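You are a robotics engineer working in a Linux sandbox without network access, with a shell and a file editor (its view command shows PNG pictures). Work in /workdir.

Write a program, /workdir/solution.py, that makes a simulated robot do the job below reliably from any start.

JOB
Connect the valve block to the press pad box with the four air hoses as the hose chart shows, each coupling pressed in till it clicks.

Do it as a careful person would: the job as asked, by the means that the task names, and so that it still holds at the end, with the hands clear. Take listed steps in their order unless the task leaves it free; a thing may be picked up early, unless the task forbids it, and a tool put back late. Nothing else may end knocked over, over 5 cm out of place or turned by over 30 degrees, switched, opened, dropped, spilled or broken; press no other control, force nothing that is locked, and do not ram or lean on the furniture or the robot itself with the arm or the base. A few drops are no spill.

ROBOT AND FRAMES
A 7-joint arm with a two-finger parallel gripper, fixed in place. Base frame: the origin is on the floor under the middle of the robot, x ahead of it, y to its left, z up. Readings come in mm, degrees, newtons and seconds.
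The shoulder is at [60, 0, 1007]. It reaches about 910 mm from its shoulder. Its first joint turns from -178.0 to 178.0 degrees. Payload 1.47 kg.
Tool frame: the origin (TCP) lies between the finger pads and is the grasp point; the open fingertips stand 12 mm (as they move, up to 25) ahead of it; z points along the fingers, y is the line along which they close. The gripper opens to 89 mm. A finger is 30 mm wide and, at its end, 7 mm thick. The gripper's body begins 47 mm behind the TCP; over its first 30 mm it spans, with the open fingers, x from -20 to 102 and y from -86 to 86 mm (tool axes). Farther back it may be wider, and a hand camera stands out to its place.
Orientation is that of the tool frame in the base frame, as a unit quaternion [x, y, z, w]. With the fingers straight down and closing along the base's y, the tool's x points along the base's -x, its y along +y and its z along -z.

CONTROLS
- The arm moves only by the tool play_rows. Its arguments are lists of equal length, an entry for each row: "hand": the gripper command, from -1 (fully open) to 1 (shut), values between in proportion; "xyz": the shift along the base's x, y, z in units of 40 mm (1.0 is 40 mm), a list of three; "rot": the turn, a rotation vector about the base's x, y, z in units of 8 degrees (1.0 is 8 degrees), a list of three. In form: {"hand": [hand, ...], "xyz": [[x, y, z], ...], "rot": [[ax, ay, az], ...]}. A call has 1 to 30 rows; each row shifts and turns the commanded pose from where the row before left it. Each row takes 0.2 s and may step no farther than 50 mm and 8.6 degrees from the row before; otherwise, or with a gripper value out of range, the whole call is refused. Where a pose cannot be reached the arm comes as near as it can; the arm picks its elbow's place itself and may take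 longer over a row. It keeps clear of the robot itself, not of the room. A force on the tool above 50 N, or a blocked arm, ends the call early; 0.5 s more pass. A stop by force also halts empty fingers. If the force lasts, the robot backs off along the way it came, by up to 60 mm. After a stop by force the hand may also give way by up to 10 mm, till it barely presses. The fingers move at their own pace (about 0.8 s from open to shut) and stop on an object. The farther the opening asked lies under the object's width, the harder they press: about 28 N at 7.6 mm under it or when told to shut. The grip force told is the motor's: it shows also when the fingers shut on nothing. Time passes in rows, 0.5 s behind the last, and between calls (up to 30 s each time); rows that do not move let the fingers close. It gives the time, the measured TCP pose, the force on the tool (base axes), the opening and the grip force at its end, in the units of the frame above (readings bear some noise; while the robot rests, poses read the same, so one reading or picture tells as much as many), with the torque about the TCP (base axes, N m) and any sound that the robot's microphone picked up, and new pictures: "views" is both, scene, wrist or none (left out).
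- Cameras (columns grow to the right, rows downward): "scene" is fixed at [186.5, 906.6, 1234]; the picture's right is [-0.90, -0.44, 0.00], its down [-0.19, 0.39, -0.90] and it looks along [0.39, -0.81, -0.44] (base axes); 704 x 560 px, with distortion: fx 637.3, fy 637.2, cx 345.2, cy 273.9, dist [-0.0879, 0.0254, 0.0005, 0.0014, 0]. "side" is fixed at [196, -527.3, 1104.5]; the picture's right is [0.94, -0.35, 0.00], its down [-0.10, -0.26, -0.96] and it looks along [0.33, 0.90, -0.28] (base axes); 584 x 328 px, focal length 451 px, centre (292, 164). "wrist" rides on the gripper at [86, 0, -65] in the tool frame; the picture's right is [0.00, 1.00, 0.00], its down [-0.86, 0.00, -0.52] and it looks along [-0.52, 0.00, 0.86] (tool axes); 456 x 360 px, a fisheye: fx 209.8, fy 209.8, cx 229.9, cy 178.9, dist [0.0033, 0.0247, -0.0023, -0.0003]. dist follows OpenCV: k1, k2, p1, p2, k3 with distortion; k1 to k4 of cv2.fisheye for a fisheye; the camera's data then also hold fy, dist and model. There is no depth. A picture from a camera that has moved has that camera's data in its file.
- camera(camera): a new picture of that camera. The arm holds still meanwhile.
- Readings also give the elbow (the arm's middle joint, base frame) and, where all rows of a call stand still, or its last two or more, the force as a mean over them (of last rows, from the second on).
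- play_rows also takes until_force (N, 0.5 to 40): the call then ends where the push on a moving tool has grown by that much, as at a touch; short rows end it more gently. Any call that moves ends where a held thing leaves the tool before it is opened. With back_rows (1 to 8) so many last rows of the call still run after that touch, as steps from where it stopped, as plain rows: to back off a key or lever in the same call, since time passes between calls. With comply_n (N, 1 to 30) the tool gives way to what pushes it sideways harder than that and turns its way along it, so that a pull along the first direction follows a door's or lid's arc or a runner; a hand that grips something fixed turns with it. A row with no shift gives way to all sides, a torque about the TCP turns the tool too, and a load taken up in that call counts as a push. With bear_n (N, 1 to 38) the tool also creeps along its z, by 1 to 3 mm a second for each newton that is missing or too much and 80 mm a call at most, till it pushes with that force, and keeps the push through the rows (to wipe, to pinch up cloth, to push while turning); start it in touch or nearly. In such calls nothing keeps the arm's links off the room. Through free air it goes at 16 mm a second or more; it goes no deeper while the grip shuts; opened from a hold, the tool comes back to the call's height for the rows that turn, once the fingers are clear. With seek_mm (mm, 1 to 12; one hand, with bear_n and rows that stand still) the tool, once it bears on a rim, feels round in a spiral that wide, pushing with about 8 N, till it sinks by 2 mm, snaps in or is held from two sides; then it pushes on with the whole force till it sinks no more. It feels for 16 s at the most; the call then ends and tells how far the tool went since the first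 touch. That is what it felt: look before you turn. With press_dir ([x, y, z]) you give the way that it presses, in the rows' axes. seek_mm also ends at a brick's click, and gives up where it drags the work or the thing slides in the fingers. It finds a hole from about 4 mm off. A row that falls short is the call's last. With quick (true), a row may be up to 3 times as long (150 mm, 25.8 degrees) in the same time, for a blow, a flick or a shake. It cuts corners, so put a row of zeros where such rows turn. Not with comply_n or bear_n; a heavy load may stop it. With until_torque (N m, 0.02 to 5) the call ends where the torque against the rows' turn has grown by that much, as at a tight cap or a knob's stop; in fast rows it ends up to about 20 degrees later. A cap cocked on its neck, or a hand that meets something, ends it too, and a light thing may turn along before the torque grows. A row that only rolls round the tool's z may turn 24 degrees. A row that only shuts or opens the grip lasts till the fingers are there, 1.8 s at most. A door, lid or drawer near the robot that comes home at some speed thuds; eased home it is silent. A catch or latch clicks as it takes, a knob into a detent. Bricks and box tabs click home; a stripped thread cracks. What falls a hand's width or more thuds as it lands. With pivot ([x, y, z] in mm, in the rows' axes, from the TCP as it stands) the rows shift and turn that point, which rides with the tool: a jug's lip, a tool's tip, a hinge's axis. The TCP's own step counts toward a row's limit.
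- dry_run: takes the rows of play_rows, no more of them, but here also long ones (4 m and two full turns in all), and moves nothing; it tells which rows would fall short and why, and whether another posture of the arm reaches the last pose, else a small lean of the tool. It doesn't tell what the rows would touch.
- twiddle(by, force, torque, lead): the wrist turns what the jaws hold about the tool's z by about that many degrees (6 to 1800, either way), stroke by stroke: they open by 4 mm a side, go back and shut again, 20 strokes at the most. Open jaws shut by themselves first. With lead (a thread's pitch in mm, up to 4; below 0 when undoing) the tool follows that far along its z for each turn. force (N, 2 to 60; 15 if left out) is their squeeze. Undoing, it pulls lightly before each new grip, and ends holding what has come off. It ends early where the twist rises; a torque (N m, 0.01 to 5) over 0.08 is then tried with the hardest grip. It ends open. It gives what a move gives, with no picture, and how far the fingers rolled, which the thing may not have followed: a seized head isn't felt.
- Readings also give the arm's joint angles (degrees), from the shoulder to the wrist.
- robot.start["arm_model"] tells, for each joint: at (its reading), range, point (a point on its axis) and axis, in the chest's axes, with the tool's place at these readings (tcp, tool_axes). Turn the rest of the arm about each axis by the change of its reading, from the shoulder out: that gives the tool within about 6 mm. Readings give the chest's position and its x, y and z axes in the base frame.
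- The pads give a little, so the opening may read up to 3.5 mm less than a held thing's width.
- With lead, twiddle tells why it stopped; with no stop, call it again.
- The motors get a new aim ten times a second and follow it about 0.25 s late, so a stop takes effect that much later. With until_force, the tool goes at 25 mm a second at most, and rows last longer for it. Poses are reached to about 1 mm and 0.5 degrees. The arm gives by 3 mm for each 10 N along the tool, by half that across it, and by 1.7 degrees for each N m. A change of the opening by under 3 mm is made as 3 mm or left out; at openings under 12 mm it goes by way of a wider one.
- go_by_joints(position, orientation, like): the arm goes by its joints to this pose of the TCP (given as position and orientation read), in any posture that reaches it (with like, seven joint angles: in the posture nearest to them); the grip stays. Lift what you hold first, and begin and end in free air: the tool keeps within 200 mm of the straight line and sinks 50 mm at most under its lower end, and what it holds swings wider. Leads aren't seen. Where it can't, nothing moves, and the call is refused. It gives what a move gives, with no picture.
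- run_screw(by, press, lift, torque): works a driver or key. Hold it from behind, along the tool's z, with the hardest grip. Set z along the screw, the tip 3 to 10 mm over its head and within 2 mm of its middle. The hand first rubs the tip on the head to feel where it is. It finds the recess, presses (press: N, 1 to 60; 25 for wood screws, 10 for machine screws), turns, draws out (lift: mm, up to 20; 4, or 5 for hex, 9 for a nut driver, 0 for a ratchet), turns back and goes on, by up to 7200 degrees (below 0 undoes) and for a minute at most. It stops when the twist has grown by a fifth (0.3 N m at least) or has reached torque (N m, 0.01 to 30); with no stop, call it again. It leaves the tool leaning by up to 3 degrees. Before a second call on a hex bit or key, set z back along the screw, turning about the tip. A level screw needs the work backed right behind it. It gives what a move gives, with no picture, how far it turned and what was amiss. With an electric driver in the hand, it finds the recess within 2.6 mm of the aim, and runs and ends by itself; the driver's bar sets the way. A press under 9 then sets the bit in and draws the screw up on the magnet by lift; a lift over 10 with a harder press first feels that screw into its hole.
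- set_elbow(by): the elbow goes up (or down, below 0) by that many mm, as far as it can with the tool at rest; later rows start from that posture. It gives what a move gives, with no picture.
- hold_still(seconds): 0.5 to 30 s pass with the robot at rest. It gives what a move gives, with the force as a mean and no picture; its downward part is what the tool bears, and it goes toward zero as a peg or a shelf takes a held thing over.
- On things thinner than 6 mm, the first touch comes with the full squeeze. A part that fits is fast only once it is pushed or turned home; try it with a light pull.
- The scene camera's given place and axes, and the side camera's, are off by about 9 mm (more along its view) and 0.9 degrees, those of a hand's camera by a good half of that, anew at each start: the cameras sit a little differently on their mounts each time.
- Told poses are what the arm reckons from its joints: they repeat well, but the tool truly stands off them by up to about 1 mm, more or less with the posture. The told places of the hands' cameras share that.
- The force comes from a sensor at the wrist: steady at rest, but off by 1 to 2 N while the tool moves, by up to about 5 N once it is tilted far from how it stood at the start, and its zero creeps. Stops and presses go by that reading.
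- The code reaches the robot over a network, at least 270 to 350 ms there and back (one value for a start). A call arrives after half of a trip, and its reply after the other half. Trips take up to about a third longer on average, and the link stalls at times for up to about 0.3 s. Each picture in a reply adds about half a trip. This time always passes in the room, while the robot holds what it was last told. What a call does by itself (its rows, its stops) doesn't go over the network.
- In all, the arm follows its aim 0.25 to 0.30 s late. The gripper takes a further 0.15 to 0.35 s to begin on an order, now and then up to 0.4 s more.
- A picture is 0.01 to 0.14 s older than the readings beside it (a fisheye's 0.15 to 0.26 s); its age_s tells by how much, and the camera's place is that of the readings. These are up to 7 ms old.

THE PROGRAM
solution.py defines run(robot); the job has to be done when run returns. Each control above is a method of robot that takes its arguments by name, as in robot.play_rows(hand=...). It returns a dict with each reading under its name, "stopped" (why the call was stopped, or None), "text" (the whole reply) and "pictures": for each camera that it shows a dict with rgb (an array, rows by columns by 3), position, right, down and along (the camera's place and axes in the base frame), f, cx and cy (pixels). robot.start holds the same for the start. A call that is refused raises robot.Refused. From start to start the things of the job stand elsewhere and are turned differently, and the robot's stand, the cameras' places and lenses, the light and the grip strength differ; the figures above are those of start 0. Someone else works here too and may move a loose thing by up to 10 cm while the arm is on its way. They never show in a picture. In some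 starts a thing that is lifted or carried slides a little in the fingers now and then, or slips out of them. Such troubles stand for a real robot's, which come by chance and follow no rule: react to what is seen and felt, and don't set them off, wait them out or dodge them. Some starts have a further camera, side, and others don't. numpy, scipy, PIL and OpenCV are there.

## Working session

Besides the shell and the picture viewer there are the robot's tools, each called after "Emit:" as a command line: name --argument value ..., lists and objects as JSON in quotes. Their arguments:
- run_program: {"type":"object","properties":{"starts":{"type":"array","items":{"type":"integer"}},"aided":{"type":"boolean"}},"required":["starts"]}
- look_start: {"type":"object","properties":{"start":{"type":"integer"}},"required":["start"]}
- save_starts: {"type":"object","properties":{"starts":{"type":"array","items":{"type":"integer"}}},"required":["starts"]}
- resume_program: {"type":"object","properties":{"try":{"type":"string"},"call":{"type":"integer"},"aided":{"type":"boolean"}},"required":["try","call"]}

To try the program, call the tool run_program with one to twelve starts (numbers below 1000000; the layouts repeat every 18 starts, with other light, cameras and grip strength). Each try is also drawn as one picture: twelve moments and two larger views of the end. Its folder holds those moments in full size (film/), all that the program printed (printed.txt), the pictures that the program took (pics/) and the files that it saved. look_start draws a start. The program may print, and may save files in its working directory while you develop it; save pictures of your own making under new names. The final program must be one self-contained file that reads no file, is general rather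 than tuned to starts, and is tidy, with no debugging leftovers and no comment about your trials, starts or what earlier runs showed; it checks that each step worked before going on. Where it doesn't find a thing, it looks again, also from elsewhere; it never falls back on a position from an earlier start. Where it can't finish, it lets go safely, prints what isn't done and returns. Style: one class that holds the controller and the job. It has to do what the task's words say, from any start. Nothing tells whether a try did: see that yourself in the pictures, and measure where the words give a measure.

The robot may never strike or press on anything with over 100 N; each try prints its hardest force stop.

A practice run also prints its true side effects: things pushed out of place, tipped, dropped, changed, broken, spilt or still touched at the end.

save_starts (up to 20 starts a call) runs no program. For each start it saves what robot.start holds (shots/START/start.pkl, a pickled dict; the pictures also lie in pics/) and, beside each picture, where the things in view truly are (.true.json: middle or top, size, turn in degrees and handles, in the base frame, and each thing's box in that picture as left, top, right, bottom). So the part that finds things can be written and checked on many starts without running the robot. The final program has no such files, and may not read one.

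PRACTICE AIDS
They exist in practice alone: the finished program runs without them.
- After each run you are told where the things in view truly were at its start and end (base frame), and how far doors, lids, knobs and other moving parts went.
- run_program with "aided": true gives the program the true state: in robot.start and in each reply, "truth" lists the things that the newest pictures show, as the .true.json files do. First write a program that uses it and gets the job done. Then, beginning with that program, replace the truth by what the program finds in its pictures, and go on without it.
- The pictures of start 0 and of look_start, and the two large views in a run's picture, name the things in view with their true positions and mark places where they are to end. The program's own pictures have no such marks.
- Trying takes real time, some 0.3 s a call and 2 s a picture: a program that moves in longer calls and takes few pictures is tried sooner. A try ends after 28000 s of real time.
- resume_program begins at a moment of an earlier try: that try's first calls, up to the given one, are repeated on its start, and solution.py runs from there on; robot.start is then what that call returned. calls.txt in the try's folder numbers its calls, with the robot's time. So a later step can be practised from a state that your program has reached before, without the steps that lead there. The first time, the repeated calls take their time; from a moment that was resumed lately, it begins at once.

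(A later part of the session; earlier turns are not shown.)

View /workdir/v/a.png

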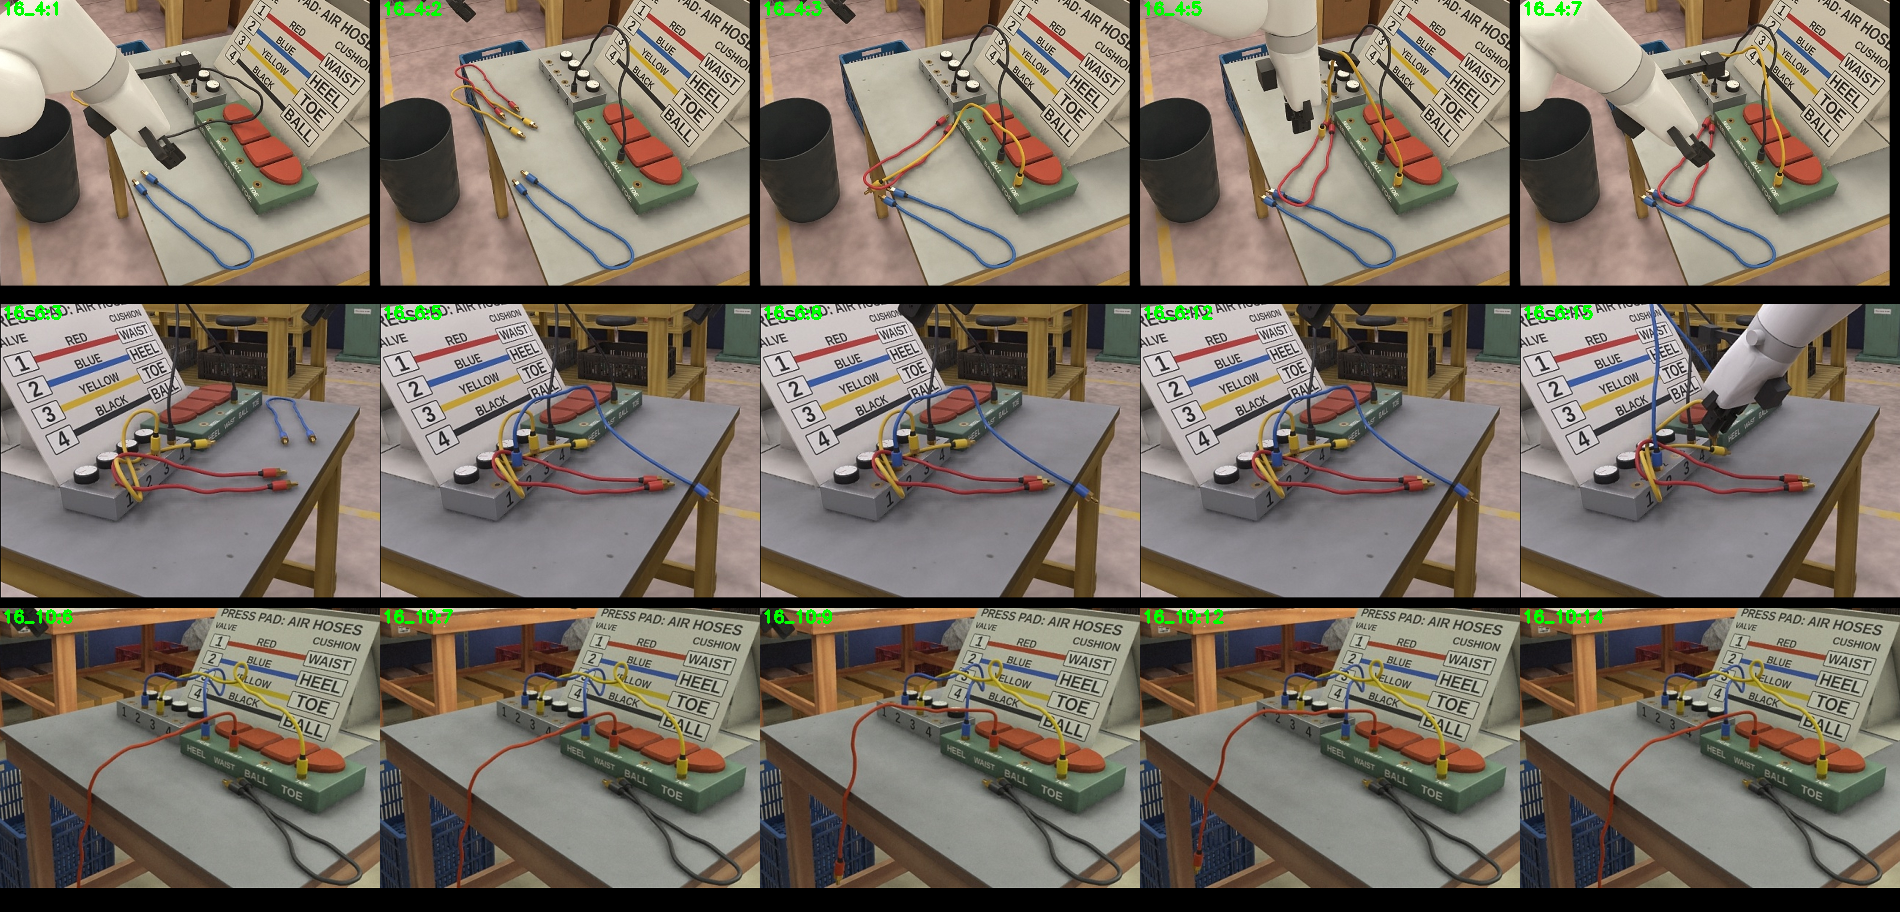

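```bash
cd /workdir && ls && wc -l src/*.py && cat src/00_head.py src/10_arm.py src/15_room.py
```

```text
base.py
build.sh
data
dev.py
e1.py
e2.py
e3.py
ed.py
exp.py
geo.py
kin.py
mock.py
mont.py
nt.sh
off.py
old
pics
runs
s4.py
scenes.py
shots
show.py
solution.py
src
start0
t1.py
t10.py
t11.py
t12.py
t13.py
t14.py
t15.py
t16.py
t17.py
t18.py
t19.py
t2.py
t20.py
t21.py
t22.py
t3.py
t4.py
t5.py
t6.py
t7.py
t8.py
t9.py
v
   98 src/00_head.py
  160 src/10_arm.py
   53 src/15_room.py
   33 src/20_cam.py
  136 src/30_ports.py
  185 src/40_see.py
  195 src/50_pick.py
  252 src/60_plug.py
  129 src/70_job.py
 1241 total
"""Connects the valve block to the press pad box with the four air hoses of the hose chart."""
import itertools

import cv2
import numpy as np
from scipy import ndimage
from scipy.optimize import least_squares
from scipy.spatial import cKDTree
from scipy.spatial.transform import Rotation

UP = np.array([0.0, 0.0, 1.0])

# The hose chart, and the ports' labels from left to right as one faces the boxes.
CHART = {"red": ("1", "WAIST"), "blue": ("2", "HEEL"), "yellow": ("3", "TOE"), "black": ("4", "BALL")}
COLOURS = tuple(CHART)
HOSE_AT = {label: colour for colour, labels in CHART.items() for label in labels}
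VALVES = ("1", "2", "3", "4")
CUSHIONS = ("HEEL", "WAIST", "BALL", "TOE")

# Nominal sizes in mm. The scale of the parts at hand is measured from the ports' pitch.
VALVE_PITCH, CUSHION_PITCH, PORT_HEIGHT = 51.9, 67.3, 38.4
NIPPLE_END, NUT_END, SLEEVE_END, BOOT_END = 12.0, -8.5, -30.0, -37.0  # along a coupling, from its seat
NIPPLE_RADIUS, NUT_RADIUS, SLEEVE_RADIUS, BOOT_RADIUS = 3.2, 7.0, 7.55, 4.3
SNAG_FORCE = 4.0
SEAT_LEAD = 3.5
JOINT_GIVE = 1.0e-6  # radians for each N mm
HAND_GIVE = np.array([0.1, 0.1, 0.25])  # mm for each N
PITCHES = ((158, 0.0), (151, 0.3), (165, 0.5), (140, 0.8))
TUG_PITCHES = ((180, 0.0), (0, 0.0), (155, 0.1), (25, 0.1), (130, 0.4), (50, 0.4))
CLEAR_MARKS = {"red": 0.56, "blue": 0.44, "yellow": 0.64, "black": 0.56}
OUTLOOKS = (((230, 240, 230), (175, 80, 230), (235, -80, 230), (180, -240, 230)),
            ((150, 250, 300), (250, 90, 280), (130, -70, 310), (240, -230, 280)))
BENCH_SEARCH_HEIGHT = 768.0
CHART_SETBACK, CHART_HEIGHT = 120.0, 285.0

# Each box's case and what stands on it: opposite corners, measured back, left and up from the middle of its ports.
BOX_BLOCKS = {VALVES: np.array([[(-19, -111, -60), (78, 111, 0)], [(38, -97, -10), (74, 97, 14)]], float),
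              CUSHIONS: np.array([[(-22, -145, -60), (118, 145, 0)], [(18, -128, -10), (108, 128, 12)]], float)}

# The gripper's body, the block on its back, the camera and its strut: opposite corners in tool axes.
BODY_BLOCKS = np.array([[(-23, -50, -85), (32, 50, -47)], [(-32, -50, -130), (36, 50, -85)],
                        [(-38, -46, -250), (38, 46, -130)], [(-55, -17, -123), (-30, 17, -87)],
                        [(76, -15, -102), (111, 15, -68)], [(38, -6, -130), (58, 6, -112)],
                        [(58, -6, -118), (78, 6, -98)]], float)


def unit(v):
    v = np.asarray(v, float)
    return v / np.linalg.norm(v, axis=-1, keepdims=True)


def ramp(values, low, high):
    """0 at low, 1 at high, in proportion between them."""
    return np.clip((values - np.float32(low)) / (high - low), 0, 1)


def level(heading):
    """The level unit vector at this heading (degrees)."""
    return np.array([np.cos(np.radians(heading)), np.sin(np.radians(heading)), 0.0])


def heading_of(v):
    return np.degrees(np.arctan2(v[1], v[0]))


def thinned(points):
    """One point for each 8 mm cube that holds any."""
    return np.unique(np.round(points / 8), axis=0) * 8


def tool_frame(heading, lean):
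    """Tool axes with the camera's side toward the heading and the fingers leaning that way from straight down."""
    c, s = np.cos(np.radians(lean)), np.sin(np.radians(lean))
    x, z = c * level(heading) + s * UP, s * level(heading) - c * UP
    return np.column_stack([x, np.cross(z, x), z])


class HoseJob:
    def __init__(self, robot):
        self.robot = robot
        self.arm = {key: np.array(value, float) for key, value in robot.start["arm_model"].items()}
        self.chest = np.array(robot.start["chest position"])
        self.hand = -1.0
        self.mount_error = np.zeros(6)
        self.ports = {}
        self.bench = None
        self.grey = np.full(3, 140, np.float32)
        self.seated = {}
        self.doubtful = []
        self.pressed_again = set()
        self.clicked = False
        self.tare = self.zero = np.zeros(3)
        self.snag = None
        self.arches = np.zeros((0, 3))
        self.failures = []
        self.random = np.random.default_rng(0)
        self.read(robot.start)

    # ------------------------------------------------------------------ kinematics

    def forward(self, joints):
        """Tool places, tool axes, joint points and joint axes for an array of postures."""
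        turn, shift = np.tile(np.eye(3), (len(joints), 1, 1)), np.tile(self.chest, (len(joints), 1))
        points, axes = [], []
        for i, (point, axis) in enumerate(zip(self.arm["point"], unit(self.arm["axis"]))):
            points.append(turn @ point + shift)
            axes.append(turn @ axis)
            turn = turn @ Rotation.from_rotvec(np.radians(joints[:, i:i + 1] - self.arm["at"][i]) * axis).as_matrix()
            shift = points[-1] - turn @ point
        return turn @ self.arm["tcp"] + shift, turn @ self.arm["tool_axes"].T, np.stack(points, 1), np.stack(axes, 1)

    def strain(self, joints):
        """How awkward postures are: near the joints' stops, or with the elbow swung far aside."""
        room = np.minimum(joints - self.arm["range"][:, 0], self.arm["range"][:, 1] - joints)
        twist = joints[..., [2, 4, 6]] / np.array([90.0, 220.0, 220.0])
        return 3 * (np.clip(1 - room / 45, 0, None) ** 2).sum(-1) + (twist ** 2).sum(-1)

    def inverse(self, place, axes, joints, rounds=40, ease=0.15):
        """Postures near the given ones that reach the pose, and by how many mm each misses it."""
        joints = np.array(joints, float).reshape(-1, 7)
        for left in range(rounds, 0, -1):
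            at, frame, points, pivots = self.forward(joints)
            miss = np.c_[(place - at) / 300, Rotation.from_matrix(axes @ frame.transpose(0, 2, 1)).as_rotvec()]
            rows = np.concatenate([np.cross(pivots, at[:, None] - points) / 300, pivots], 2)
            jacobian = rows.transpose(0, 2, 1)
            step = (rows @ np.linalg.solve(jacobian @ rows + 1e-3 * np.eye(6), miss[..., None]))[..., 0]
            if ease and left > 4:
                slope = self.strain(joints[:, None] + np.eye(7)) - self.strain(joints[:, None] - np.eye(7))
                free = np.linalg.svd(jacobian)[2][:, -1]
                step -= free * np.clip(7 * (free * slope).sum(1, keepdims=True), -ease, ease)
            step *= np.minimum(1, 0.5 / (np.abs(step).max(1, keepdims=True) + 1e-9))
            joints = np.clip(joints + np.degrees(step), self.arm["range"][:, 0] + 2, self.arm["range"][:, 1] - 2)
        return joints, 300 * np.linalg.norm(miss, axis=1)

    def postures(self, place, axes):
        """The distinct postures that reach a pose, the easiest first."""
        azimuth = heading_of(place - self.chest - self.arm["point"][0])
        seeds = [[azimuth - 0.6 * elbow, 45, elbow, 100, *wrist] for elbow, *wrist
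                 in itertools.product((-50, 0, 50), (-90, 0, 90), (-30, 60), (-110, 0, 110))]
        joints, miss = self.inverse(place, axes, seeds)
        found = []
        for posture in sorted(joints[miss < 1], key=self.strain):
            if all(np.abs(posture - other).max() > 30 for other in found):
                found.append(posture)
        return np.array(found).reshape(-1, 7)

    # ------------------------------------------------------------------ motion

    def read(self, reply):
        self.reply = reply
        self.place = np.array(reply["position"], float)
        self.axes = Rotation.from_quat(reply["orientation"]).as_matrix()
        self.joints = np.array(reply["joint angles"], float)
        self.force = np.array(reply["force"], float)
        self.gap = reply["finger_gap"]
        self.clicked |= any(sound in str(reply.get("heard")) for sound in ("snap", "click"))
        return reply

    def settle(self, seconds=0.5):
        return self.read(self.robot.hold_still(seconds=seconds))

    def play(self, shifts, turns=None, **options):
        """Plays rows given as shifts in mm and turns in degrees. Gives why they were stopped, if they were."""
        shifts = np.array(shifts, float) / 40
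        turns = np.zeros_like(shifts) if turns is None else np.array(turns) / 8
        for part in np.array_split(np.arange(len(shifts)), (len(shifts) + 29) // 30):
            reply = self.read(self.robot.play_rows(hand=[self.hand] * len(part), xyz=shifts[part].tolist(),
                                                   rot=turns[part].tolist(), **options))
            if reply["stopped"]:
                break
        return reply["stopped"]

    def glide(self, place, axes=None, step=30.0, swing=0.0, **options):
        """Moves the tool along a straight line, by so many mm a row. Gives why it was stopped, if it was.

        The swing is that part of the turn, in degrees, which is to be made about the vertical.
        """
        shift, swing = np.asarray(place, float) - self.place, np.radians(swing) * UP
        tilt = (Rotation.from_rotvec(-swing) * Rotation.from_matrix(np.eye(3) if axes is None else axes @ self.axes.T)).as_rotvec()
        count = int(max(np.linalg.norm(shift) / step, np.degrees(np.linalg.norm([swing, tilt], axis=1).sum()) / 6)) + 1
        shares = np.linspace(0, 1, count + 1)[:, None]
        path = Rotation.from_rotvec(shares * swing) * Rotation.from_rotvec(shares * tilt)
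        return self.play([shift / count] * count, (path[1:] * path[:-1].inv()).as_rotvec(degrees=True), **options)

    def give_way(self, stopped):
        """Notes whether something has held the hand back, and if so yields to it till it hardly pulls."""
        self.snag = unit(self.force - self.zero - 0.1 * UP) if stopped and "force" in stopped else None
        if stopped: self.note("HELD BACK", self.bench_axes(self.place), self.force - self.zero, stopped[:70])
        for _ in range(0 if self.snag is None else 3):
            if np.linalg.norm(self.force - self.zero) > 2.5:
                self.play([3 * unit(self.force - self.zero)] * 2, until_force=SNAG_FORCE)

    def ease(self, place, axes=None, swing=0.0):
        """Glides slowly, and only as long as nothing holds the hand back. Tells whether it got there."""
        stopped = self.glide(place, axes, 15, swing, until_force=SNAG_FORCE)
        self.give_way(stopped)
        return not stopped

    def heading(self):
        """The heading of the camera's side of the hand."""
        return heading_of(self.axes[:, 1]) + 90

    def raised(self, height):
        """The tool's place, lifted to at least this height over the bench."""
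        return np.r_[self.place[:2], max(self.place[2], self.bench + height)]

    def hop(self, joints):
        """Goes by the joints to this posture. Tells whether it did."""
        place, axes, _, _ = self.forward(joints[None])
        try:
            return not self.read(self.robot.go_by_joints(position=place[0].tolist(), like=joints.tolist(),
                                                         orientation=Rotation.from_matrix(axes[0]).as_quat().tolist()))["stopped"]
        except self.robot.Refused:
            self.note("refused", joints)
            return False

    def creep(self, joints):
        """Eases the tool to a posture's pose, turning it the same way round as the joints would."""
        places, axes, _, _ = self.forward(np.linspace(self.joints, joints, 25))
        headings = np.unwrap(heading_of(axes[:, :, 1].T), period=360)
        return self.ease(places[-1], axes[-1], headings[-1] - headings[0])

    def grip(self, gap):
        """Opens the fingers to this gap; 0 shuts them."""
        self.hand = float(np.clip(1 - gap / 44.4, -1, 1))
        self.play(np.zeros((2, 3)))

    def swing_is_free(self, start, goal):
        """Whether the hand stays as clear of the bench on a way by the joints as it is at the way's ends."""
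        places, axes, _, _ = self.forward(np.linspace(start, goal, 25))
        room = self.clearance(self.hull(places, axes, self.gap)).min(1)
        astray = np.linalg.norm(places - np.linspace(places[0], places[-1], 25), axis=1).max()
        return room.min() > min(room[0], room[-1], 130) - 15 and astray < 170 and \
            places[:, 2].min() > places[[0, -1], 2].min() - 40

    def route(self, start, goal, depth=2):
        """Postures to go through by the joints, so that the hand keeps clear of the bench."""
        if not depth or self.swing_is_free(start, goal):
            return [goal]
        places, axes, _, _ = self.forward(np.linspace(start, goal, 3))
        place = (places[0] + places[2]) / 2
        place[2] = max(places[0, 2], places[2, 2]) + 20
        middle = self.inverse(place, tool_frame(heading_of(axes[1][:, 1]) + 90, 0), (start + goal) / 2, 20, 0.05)[0][0]
        return self.route(start, middle, depth - 1) + self.route(middle, goal, depth - 1)

    def travel(self, place, axes, posture=None, wary=False):
        """Takes the hand to a pose, if wary then slowly and ready to stop. Tells whether it got there."""
        options = self.postures(place, axes) if posture is None else self.inverse(place, axes, posture, 12, 0)[0]
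        if not len(options):
            return False
        goal = min(options, key=lambda joints: self.strain(joints) + np.abs(joints - self.joints).max() / 200)
        self.snag = None
        if not (wary and self.creep(goal) and self.strain(self.joints) < self.strain(goal) + 1):
            for joints in self.route(self.joints, goal):
                if self.snag is None and not self.hop(joints):
                    self.creep(joints)
        return np.linalg.norm(self.place - place) < 15 and np.trace(axes @ self.axes.T) > 2.95

    # ------------------------------------------------------------------ shapes of the hand and the bench

    @staticmethod
    def finger_blocks(gap):
        """Opposite corners, in tool axes, of the blocks that make up the fingers, the pads first."""
        inner = gap / 2
        tip = np.sqrt(55.0 ** 2 - (inner - 9) ** 2) - 30
        blocks = np.array([[(-15, inner, tip - 40), (15, inner + 7, tip)],
                           [(-9, inner, tip - 42), (9, inner + 13, tip - 8)],
                           [(-14, inner, tip - 72), (14, inner + 20, tip - 42)],
                           [(-8, inner + 20, tip - 72), (8, inner + 36, tip - 54)],
                           [(-7, inner + 36, tip - 88), (7, inner + 49, tip - 66)]])
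        return np.stack([blocks, blocks * [1, -1, 1]], 1).reshape(-1, 2, 3)

    @staticmethod
    def block_points(blocks, pitch):
        """Points on the faces of blocks."""
        points = []
        for low, high in blocks:
            counts = [int(abs(b - a) / pitch) + 2 for a, b in zip(low, high)]
            share = np.stack(np.meshgrid(*[np.linspace(0, 1, count) for count in counts]), -1).reshape(-1, 3)
            points.append(low + (high - low) * share[(share % 1 == 0).any(1)])
        return np.vstack(points)

    def hull(self, places, axes, gap):
        """Points on the hand for an array of tool poses."""
        points = self.block_points(np.vstack([self.finger_blocks(gap), BODY_BLOCKS]), 16)
        return places[:, None] + points @ axes.transpose(0, 2, 1)

    def box_frame(self, labels):
        """The middle of a box's row of ports, and axes that point to its back, its left and up."""
        left = unit(self.ports[labels[0]] - self.ports[labels[3]])
        return np.mean([self.ports[label] for label in labels], 0), np.column_stack([np.cross(left, UP), left, UP])

    def fixture_distance(self, points):
        """The distance of points from the two boxes and the chart behind them, below 0 inside."""
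        behind, height = (self.middle - points) @ level(self.facing), points[..., 2] - self.bench
        distance = np.maximum(0.94 * (CHART_SETBACK - behind) + 0.34 * height, height - CHART_HEIGHT)
        for labels, blocks in BOX_BLOCKS.items():
            middle, axes = self.box_frame(labels)
            local = (points - middle) @ axes
            for low, high in blocks * self.scale:
                out = np.maximum(low - local, local - high)
                distance = np.minimum(distance, np.linalg.norm(np.maximum(out, 0), axis=-1) + np.minimum(out.max(-1), 0))
        return distance

    def clearance(self, points):
        """The distance of points from everything rigid and from the hoses that are plugged in."""
        if self.bench is None:
            return points[..., 2] - BENCH_SEARCH_HEIGHT - 100
        hoses = cKDTree(self.arches).query(points, distance_upper_bound=100)[0] + 30
        return np.min([self.fixture_distance(points), points[..., 2] - self.bench, hoses], 0)
```

```bash
cd /workdir && cat src/50_pick.py src/70_job.py
```

```text
    # ------------------------------------------------------------------ grasps

    @staticmethod
    def block_distance(points, blocks):
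        """The distance of points from the nearest of some blocks, below 0 inside."""
        out = np.maximum(blocks.min(1) - points[..., None, :], points[..., None, :] - blocks.max(1))
        return (np.linalg.norm(np.maximum(out, 0), axis=-1) + np.minimum(out.max(-1), 0)).min(-1)

    @staticmethod
    def hold_of(pitch, bite):
        """A coupling's seat and axis in tool axes, where the pads reach past its axis by the bite."""
        c, s = np.cos(np.radians(pitch)), np.sin(np.radians(pitch))
        axis, far = np.array([c, 0, s]), np.array([-s, 0, c]) * np.sign(c)
        return (16 * abs(c) + 25 * s + SEAT_LEAD) * axis + (16 * s + 25 * abs(c) - bite) * far, axis

    @staticmethod
    def hand_pose(hold, seat, axis, way):
        """The tool pose that has a held coupling at this seat and axis, with the fingers pointing about this way."""
        frames = []
        for first, second in ((axis, way), (hold[1], UP)):
            across = unit(np.cross(first, second))
            frames.append(np.column_stack([first, across, np.cross(first, across)]))
        axes = frames[0] @ frames[1].T
        return seat - axes @ hold[0], axes

    def hand_room(self, place, axes, gap):
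        """How much room the hand has to spare from the bench, the boxes and the couplings that are plugged in."""
        points = self.hull(place[None], axes[None], gap)[0]
        body = (points - place) @ axes[:, 2] < -46
        room = min((self.fixture_distance(points) - 1 - 5 * body).min(), (points[:, 2] - self.bench - 8 * body).min())
        for label in self.seated:
            post = (self.ports[label] + np.outer([8, 19, 30], UP) - place) @ axes
            room = min(room, self.block_distance(post, np.vstack([self.finger_blocks(gap), BODY_BLOCKS])).min() - 10)
        return room

    def brushed(self, points, place, axes, gap, margin):
        """How many of these points come closer to the hand than the margin."""
        local = (points - place) @ axes
        local = local[(np.abs(local - [30, 0, -110]) < [100, 85, 150]).all(1)]
        return (self.block_distance(local, np.vstack([self.finger_blocks(gap), BODY_BLOCKS])) < margin).sum()

    def plan_grasp(self, coupling, clutter, pitches=PITCHES, near=None):
        """The cheapest way to take a coupling at one of these pitches, or None."""
        seat, axis = coupling["seat"], coupling["axis"]
        clutter = thinned(clutter[np.linalg.norm(clutter - self.sleeve(coupling), axis=1) > 35])
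        down = -UP if abs(axis[2]) < 0.9 else -level(self.facing)
        grasps = []
        for (pitch, cost), roll in itertools.product(pitches, (0, -8, 8, *range(15, 360, 15))):
            way = Rotation.from_rotvec(roll * axis, degrees=True).apply(down)
            for bite in (11, 8.5, 6.7, 5.2, 4):
                hold = self.hold_of(pitch, bite)
                place, axes = self.hand_pose(hold, seat, axis, way)
                if axes[2, 2] > -0.15 or near is not None and Rotation.from_matrix(axes @ near.T).magnitude() > 0.6:
                    break
                if self.hand_room(place, axes, 21) > 0.5:
                    cost += 0.12 * max(8.5 - bite, 0) ** 2 + 1.5 * (1 + axes[2, 2]) + 0.03 * self.brushed(clutter, place, axes, 28, 4)
                    cost += 0.1 * sum(self.brushed(self.arches, place - back * axes[:, 2], axes, 28, 12) for back in (0, 50))
                    grasps.append({"hold": hold, "place": place, "axes": axes, "pitch": pitch, "roll": roll, "bite": bite, "cost": cost})
                    break
        best = None
        for grasp in sorted(grasps, key=lambda grasp: grasp["cost"])[:30]:
            if best is not None and grasp["cost"] + 0.3 > best["cost"]:
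                break
            if near is None:
                postures = self.postures(grasp["place"], grasp["axes"])
            else:
                postures, miss = self.inverse(grasp["place"], grasp["axes"], self.joints, 20, 0.02)
                postures = postures[miss < 1]
            for posture in postures[:3]:
                _, miss = self.inverse(grasp["place"] - 90 * grasp["axes"][:, 2], grasp["axes"], posture, 12, 0)
                cost = grasp["cost"] + 0.6 * self.strain(posture)
                if miss[0] < 1 and (best is None or cost < best["cost"]):
                    best = dict(grasp, posture=posture, cost=cost)
        return best

    def plan_opening(self, grasp, clutter):
        """The opening, and the shift across the coupling, with which the fingers meet the least on their way in."""
        local = (clutter - grasp["place"]) @ grasp["axes"]
        options = []
        for gap in (20, 24, 28):
            play = gap / 2 - self.scale * SLEEVE_RADIUS
            for shift in np.linspace(-play, play, 9):
                depth = -self.block_distance(local - [0, shift, 0], self.finger_blocks(gap)[:4])
                caught = (np.abs(local - [0, shift, 8]) < [16, gap / 2, 17]).all(1)
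                room = self.hand_room(grasp["place"] + grasp["axes"] @ [0, shift, -1], grasp["axes"], gap)
                cost = ramp(depth, -1.5, 1.5).sum() + 2 * caught.sum() + 200 * max(-room, 0)
                options.append((cost / 30 + 0.06 * max(5 - play + abs(shift), 0) ** 2, gap, shift))
        return min(options)

    def come_down(self, place, axes, posture):
        """Takes the hand to a low pose by way of one above it."""
        for height, front in itertools.product((250, 190, 130), (0, 40, 80)):
            above = np.r_[place[:2], max(place[2], self.bench + height)] + front * level(self.facing)
            joints, miss = self.inverse(above, axes, posture, 20, 0.03)
            usable = miss[0] < 1 and self.strain(joints[0]) < self.strain(posture) + 1.5 and self.hand_room(above, axes, 36) > 25
            if usable and (front == 80 or self.brushed(self.arches, above, axes, 36, 15) < 3) and self.travel(above, axes, joints):
                return self.ease(place, axes)
        return False

    def inspect(self, coupling, grasp):
        """Looks at a coupling from close by. Gives its pose anew, and points of what lies round it."""
        axes = grasp["axes"]
        places = []
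        for sides in ((-55, -40, -25), (55, 40, 25), (0,)):
            options = [self.view_place(self.sleeve(coupling), axes, distance) + side * axes[:, 1] - lower * axes[:, 0]
                       for distance in range(165, 300, 20) for side in sides for lower in (0, 40)]
            options = [place for place in options if self.hand_room(place, axes, 36) > 15][:12]
            places += sorted(options, key=lambda place: self.brushed(self.arches, place, axes, 36, 10) // 3)[:1]
        views = []
        if len(places) > 1 and self.come_down(places[0], axes, grasp["posture"]):
            views = [self.classify(self.look()) for place in places if place is places[0] or self.ease(place, axes)]
        if len(views) < 2:
            self.note("no views", len(places), len(views))
            return None, None
        coupling = self.fit_coupling(views, coupling["colour"], coupling["seat"], coupling["axis"], (2.0, 0.12))
        outline = coupling["seat"] + np.outer(np.linspace(NIPPLE_END, BOOT_END - 14, 32) * self.scale, coupling["axis"])
        radii = np.interp(np.linspace(NIPPLE_END, BOOT_END - 14, 32), [SLEEVE_END - 1, SLEEVE_END + 3, -3, 1],
                          [BOOT_RADIUS, SLEEVE_RADIUS, SLEEVE_RADIUS, NIPPLE_RADIUS]) * self.scale + 1.5
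        for view in views:
            sizes = radii * view["f"] / np.linalg.norm(outline - self.camera_pose(view)[0], axis=1)
            for pixel, size in zip(self.project(view, outline), sizes):
                cv2.circle(view["open"], np.round(pixel * 4).astype(int).tolist(), int(size * 4), 0, -1, shift=2)
        layer = self.sleeve(coupling) + np.mgrid[-50:51:2, -50:51:2, 0:1].reshape(3, -1).T
        rises = np.arange(max(-50, self.bench + 3 - layer[0, 2]), 51, 2)
        return coupling, self.hose_cloud(views, (layer + rise * UP for rise in rises))[0]

    def close_on(self, grasp, gap, shift=0.0):
        """Takes the fingers to a grasp, with this opening and so far to its side, and shuts them."""
        axes = grasp["axes"]
        place = grasp["place"] + shift * axes[:, 1]
        self.hand = 1 - gap / 44.4
        if not all(self.ease(place - back * axes[:, 2], axes) for back in (60, 28)):
            return False
        self.settle()
        self.glide(place, axes, step=4, until_force=6)
        self.settle()
        self.note("down", (place - self.place) @ axes)
        if (place - self.place) @ axes[:, 2] > 2.5:
            self.play(np.outer([2, -4, 5, -6, 6, -6, 3, 0], axes[:, 1]), bear_n=5)
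            self.note("wiggled", (place - self.place) @ axes, self.force)
            self.play([min(-3, (place - self.place) @ axes[:, 2]) * axes[:, 2]])
        self.hand = 1.0
        self.play([-shift / 2 * axes[:, 1]] * 2)
        self.grip(0)
        self.note("gap", self.gap, self.force)
        return True

    def holds_coupling(self):
        return abs(self.gap - 2 * self.scale * SLEEVE_RADIUS) < 2.0

    def pick(self, coupling, grasp, cloud):
        """Takes hold of a coupling. Gives how it lies in the hand, or None."""
        self.grip(36)
        self.tag = "inspect"
        coupling, clutter = self.inspect(coupling, grasp)
        if coupling is None or coupling["mark"] < CLEAR_MARKS[coupling["colour"]]:
            self.note("not there", coupling and coupling["mark"])
            return None
        grasp = self.plan_grasp(coupling, cloud[0], near=self.axes)
        if grasp is None:
            self.note("no grasp")
            return None
        cost, gap, shift = self.plan_opening(grasp, clutter)
        self.note("pick", coupling["colour"], round(coupling["mark"], 2), self.bench_axes(coupling["seat"]), coupling["axis"], grasp["pitch"], grasp["roll"], grasp["bite"], round(grasp["cost"], 1), round(cost, 1), gap, round(shift, 1))
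        if not (self.close_on(grasp, gap, shift) and self.holds_coupling()):
            self.let_go()
            return None
        return (coupling["seat"] - self.place) @ self.axes * [1, 0, 1], unit(coupling["axis"] @ self.axes * [1, 0, 1])

    def let_go(self):
        """Opens the fingers a little and draws them back."""
        self.grip(max(26, self.gap + 5))
        self.ease(self.place - 60 * self.axes[:, 2])

    def get_clear(self):
        """Takes the empty hand up and away from the hoses, and shakes off any that has caught on it."""
        for gap in (60, 0, 89, 30) * 3:
            left = self.bench_axes(self.place)[1]
            self.ease(self.raised(90))
            self.ease(self.bench_points(200, left, 250), tool_frame(self.heading(), 15))
            if self.snag is None:
                return
            self.shake(gap)
        raise RuntimeError("a hose is caught on the hand")

    def shake(self, gap):
        """Gives a hose that pulls at the hand some slack, and moves the fingers and the hand about."""
        front, left, height = self.bench_axes(self.place + 60 * self.snag)
        place = self.bench_points(max(front, 50), left, max(height, 110))
        self.ease(place)
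        self.grip(gap)
        heading = (self.heading() - self.facing) % 360 + self.random.uniform(-70, 70)
        axes = tool_frame(self.facing + np.clip(heading, 50, 310), self.random.uniform(0, 50))
        self.ease(place + self.random.uniform(-40, 40, 3), axes)

    # ------------------------------------------------------------------ the job

    def scan(self, spots):
        """Looks at the bench from these spots. Gives the points of the hoses and their free couplings."""
        self.tag = "scan"
        self.get_clear()
        self.hand = -1.0
        spots = self.bench_points(*(spots + self.random.uniform(-20, 20, (len(spots), 3)) * [1, 1, 0]).T)
        if np.linalg.norm(spots[-1] - self.place) < np.linalg.norm(spots[0] - self.place):
            spots = spots[::-1]
        views = []
        for spot in spots:
            reach = np.linalg.norm((spot - self.chest - self.arm["point"][0])[:2])
            axes = tool_frame(self.facing + 180, np.clip((reach - 260) / 5.5, 23, 36))
            if self.travel(spot + 0.75 * max(385 - reach, 0) * UP, axes, wary=bool(self.seated)):
                views.append(self.classify(self.look()))
            elif self.snag is not None:
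                self.shake(60)
                self.get_clear()
        if len(views) < 2:
            raise RuntimeError("the hand did not get to where it sees the bench")
        rings = self.follow_box(VALVES, views) + self.follow_box(CUSHIONS, views)
        self.check_seats(views, rings)
        cloud = self.hose_cloud(views, (self.bench_points(*np.mgrid[-140:330:4, -520:520:4], height) for height in range(3, 290, 4)))
        self.find_arches(cloud)
        free = {}
        for colour, labels in CHART.items():
            wanted = sum(label not in self.seated for label in labels)
            if wanted:
                free[colour] = [coupling for coupling in self.find_couplings(views, cloud, colour)
                                if coupling["mark"] > CLEAR_MARKS[colour] and not self.is_seated(coupling)][:wanted]
        return cloud, free

    def find_arches(self, cloud):
        """Notes where the hand could catch on hoses that are plugged in."""
        done = [i for i, labels in enumerate(CHART.values()) if set(labels) <= set(self.seated)]
        _, left, height = self.bench_axes(cloud[0]).T
        points = cloud[0][np.isin(cloud[1], done) & (abs(left) < 330) & (height > 25) & (self.fixture_distance(cloud[0]) > 20)]
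        points = points[cKDTree(points).query_ball_point(points, 7.0, return_length=True) > 6]
        self.arches = thinned(np.vstack([points] + [self.ports[label] + np.outer(range(30, 110, 8), UP) for label in self.seated]))

    def is_seated(self, coupling):
        upright = coupling["axis"][2] < -0.97 and abs(coupling["seat"][2] - self.middle[2]) < 6
        return any(np.linalg.norm(self.sleeve(coupling) - self.ports[label] - 19 * UP)
                   < (110 if upright and HOSE_AT[label] == coupling["colour"] else 14) for label in self.seated)

    def check_seats(self, views, rings):
        """Forgets the couplings that are out of their ports again, and notes those that may not be home."""
        self.doubtful = []
        for label, clicked in list(self.seated.items()):
            post = self.fit_coupling(views, HOSE_AT[label], self.ports[label] + UP, -UP, (2.0, 0.03))
            there = post["mark"] > CLEAR_MARKS[HOSE_AT[label]] - 0.08
            proud = there and post["seat"][2] - self.ports[label][2] > 2.3
            if not there or proud: self.note("SEAT", label, clicked, round(post["mark"], 2), post["seat"] - self.ports[label], label in rings)
            if not there and (label in rings or not clicked) or proud and not clicked and label in self.pressed_again:
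                del self.seated[label]
            elif (proud or not clicked) and label not in self.pressed_again:
                self.doubtful.append(label)

    def setbacks(self, coupling):
        """What the latest failures with a hose, above all those at the same place, add to the cost of a move."""
        return sum(0.7 + 3.5 * (np.linalg.norm(other["seat"] - coupling["seat"]) < 12)
                   for other in self.failures if other["colour"] == coupling["colour"])

    def port_cost(self, coupling, grasp, couplings, label):
        """How ill a port suits a hose's first end: it should lie ahead, with the other end trailing toward the other box."""
        for other in couplings:
            if np.linalg.norm(other["seat"] - self.ports[label]) < 12:
                return -3 if other is coupling else 30
        backward = -unit(self.ports[label] - coupling["seat"]) @ coupling["axis"]
        aside = sum((other["seat"] - coupling["seat"]) @ grasp["axes"][:, 1] for other in couplings)
        return 3 * ramp(backward, 0, 0.7) + 1.2 * ((aside > 0) != (label in VALVES))

    def plug_moves(self, cloud, couplings, colour):
        """The ways to plug one of these couplings in, each as its cost, the coupling, its grasp and its port's label."""
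        moves = []
        for coupling in couplings:
            grasp = self.plan_grasp(coupling, cloud[0])
            self.note("  option", colour, round(coupling["mark"], 2), self.bench_axes(coupling["seat"]).round(), coupling["axis"], grasp and round(grasp["cost"], 1))
            if grasp is not None:
                moves += [(grasp["cost"] + self.port_cost(coupling, grasp, couplings, label) * (colour not in self.begun()), coupling, grasp, label)
                          for label in CHART[colour] if label not in self.seated]
        return moves

    def tug_moves(self, cloud, couplings, colour):
        """The ways to lay a hose's free end out, in the same form but without a label."""
        moves = []
        for rank, spot in enumerate(self.tug_spots(colour, couplings, cloud)):
            grasp = self.plan_grasp(spot, cloud[0], TUG_PITCHES) if len(moves) < 6 else None
            self.note("  spot", colour, self.bench_axes(self.sleeve(spot)).round(), spot["axis"], grasp and round(grasp["cost"], 1))
            if grasp is not None:
                moves.append((grasp["cost"] + 0.2 * rank + (2 if couplings else 6), spot, grasp, None))
        return moves

    def begun(self):
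        """The colours of the hoses with just one end plugged in."""
        return [colour for colour, labels in CHART.items() if sum(label in self.seated for label in labels) == 1]

    def move_cost(self, move):
        """Ends near the boxes are best taken early, while few hoses arch over them."""
        return move[0] + self.setbacks(move[1]) + (0 if self.begun() else self.bench_axes(move[1]["seat"])[0] / 80)

    def advance(self):
        """Looks at how things stand and makes the best next move. Tells whether there was anything left to do."""
        for spots in OUTLOOKS:
            cloud, free = self.scan(spots)
            if self.doubtful:
                self.press_again(self.doubtful[0])
                return True
            if not free:
                return False
            colours = len(self.failures) < 6 and self.begun() or list(free)
            if any(free[colour] for colour in colours):
                break
        moves = [move for colour in colours for move in self.plug_moves(cloud, free[colour], colour)]
        if all(move[0] + self.setbacks(move[1]) > 2.5 for move in moves):
            moves += [move for colour in colours for move in self.tug_moves(cloud, free[colour], colour)]
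        if moves:
            _, coupling, grasp, label = min(moves, key=self.move_cost)
            done = self.plug(coupling, grasp, cloud, label) if label else self.tug(coupling, grasp, cloud)
            self.failures = [] if done and label else self.failures + [coupling]
            self.note("RESULT", coupling["colour"], label or "tug", done)
        return True

    def connect(self):
        self.survey()
        for _ in range(self.limit):
            if not self.advance():
                break
```

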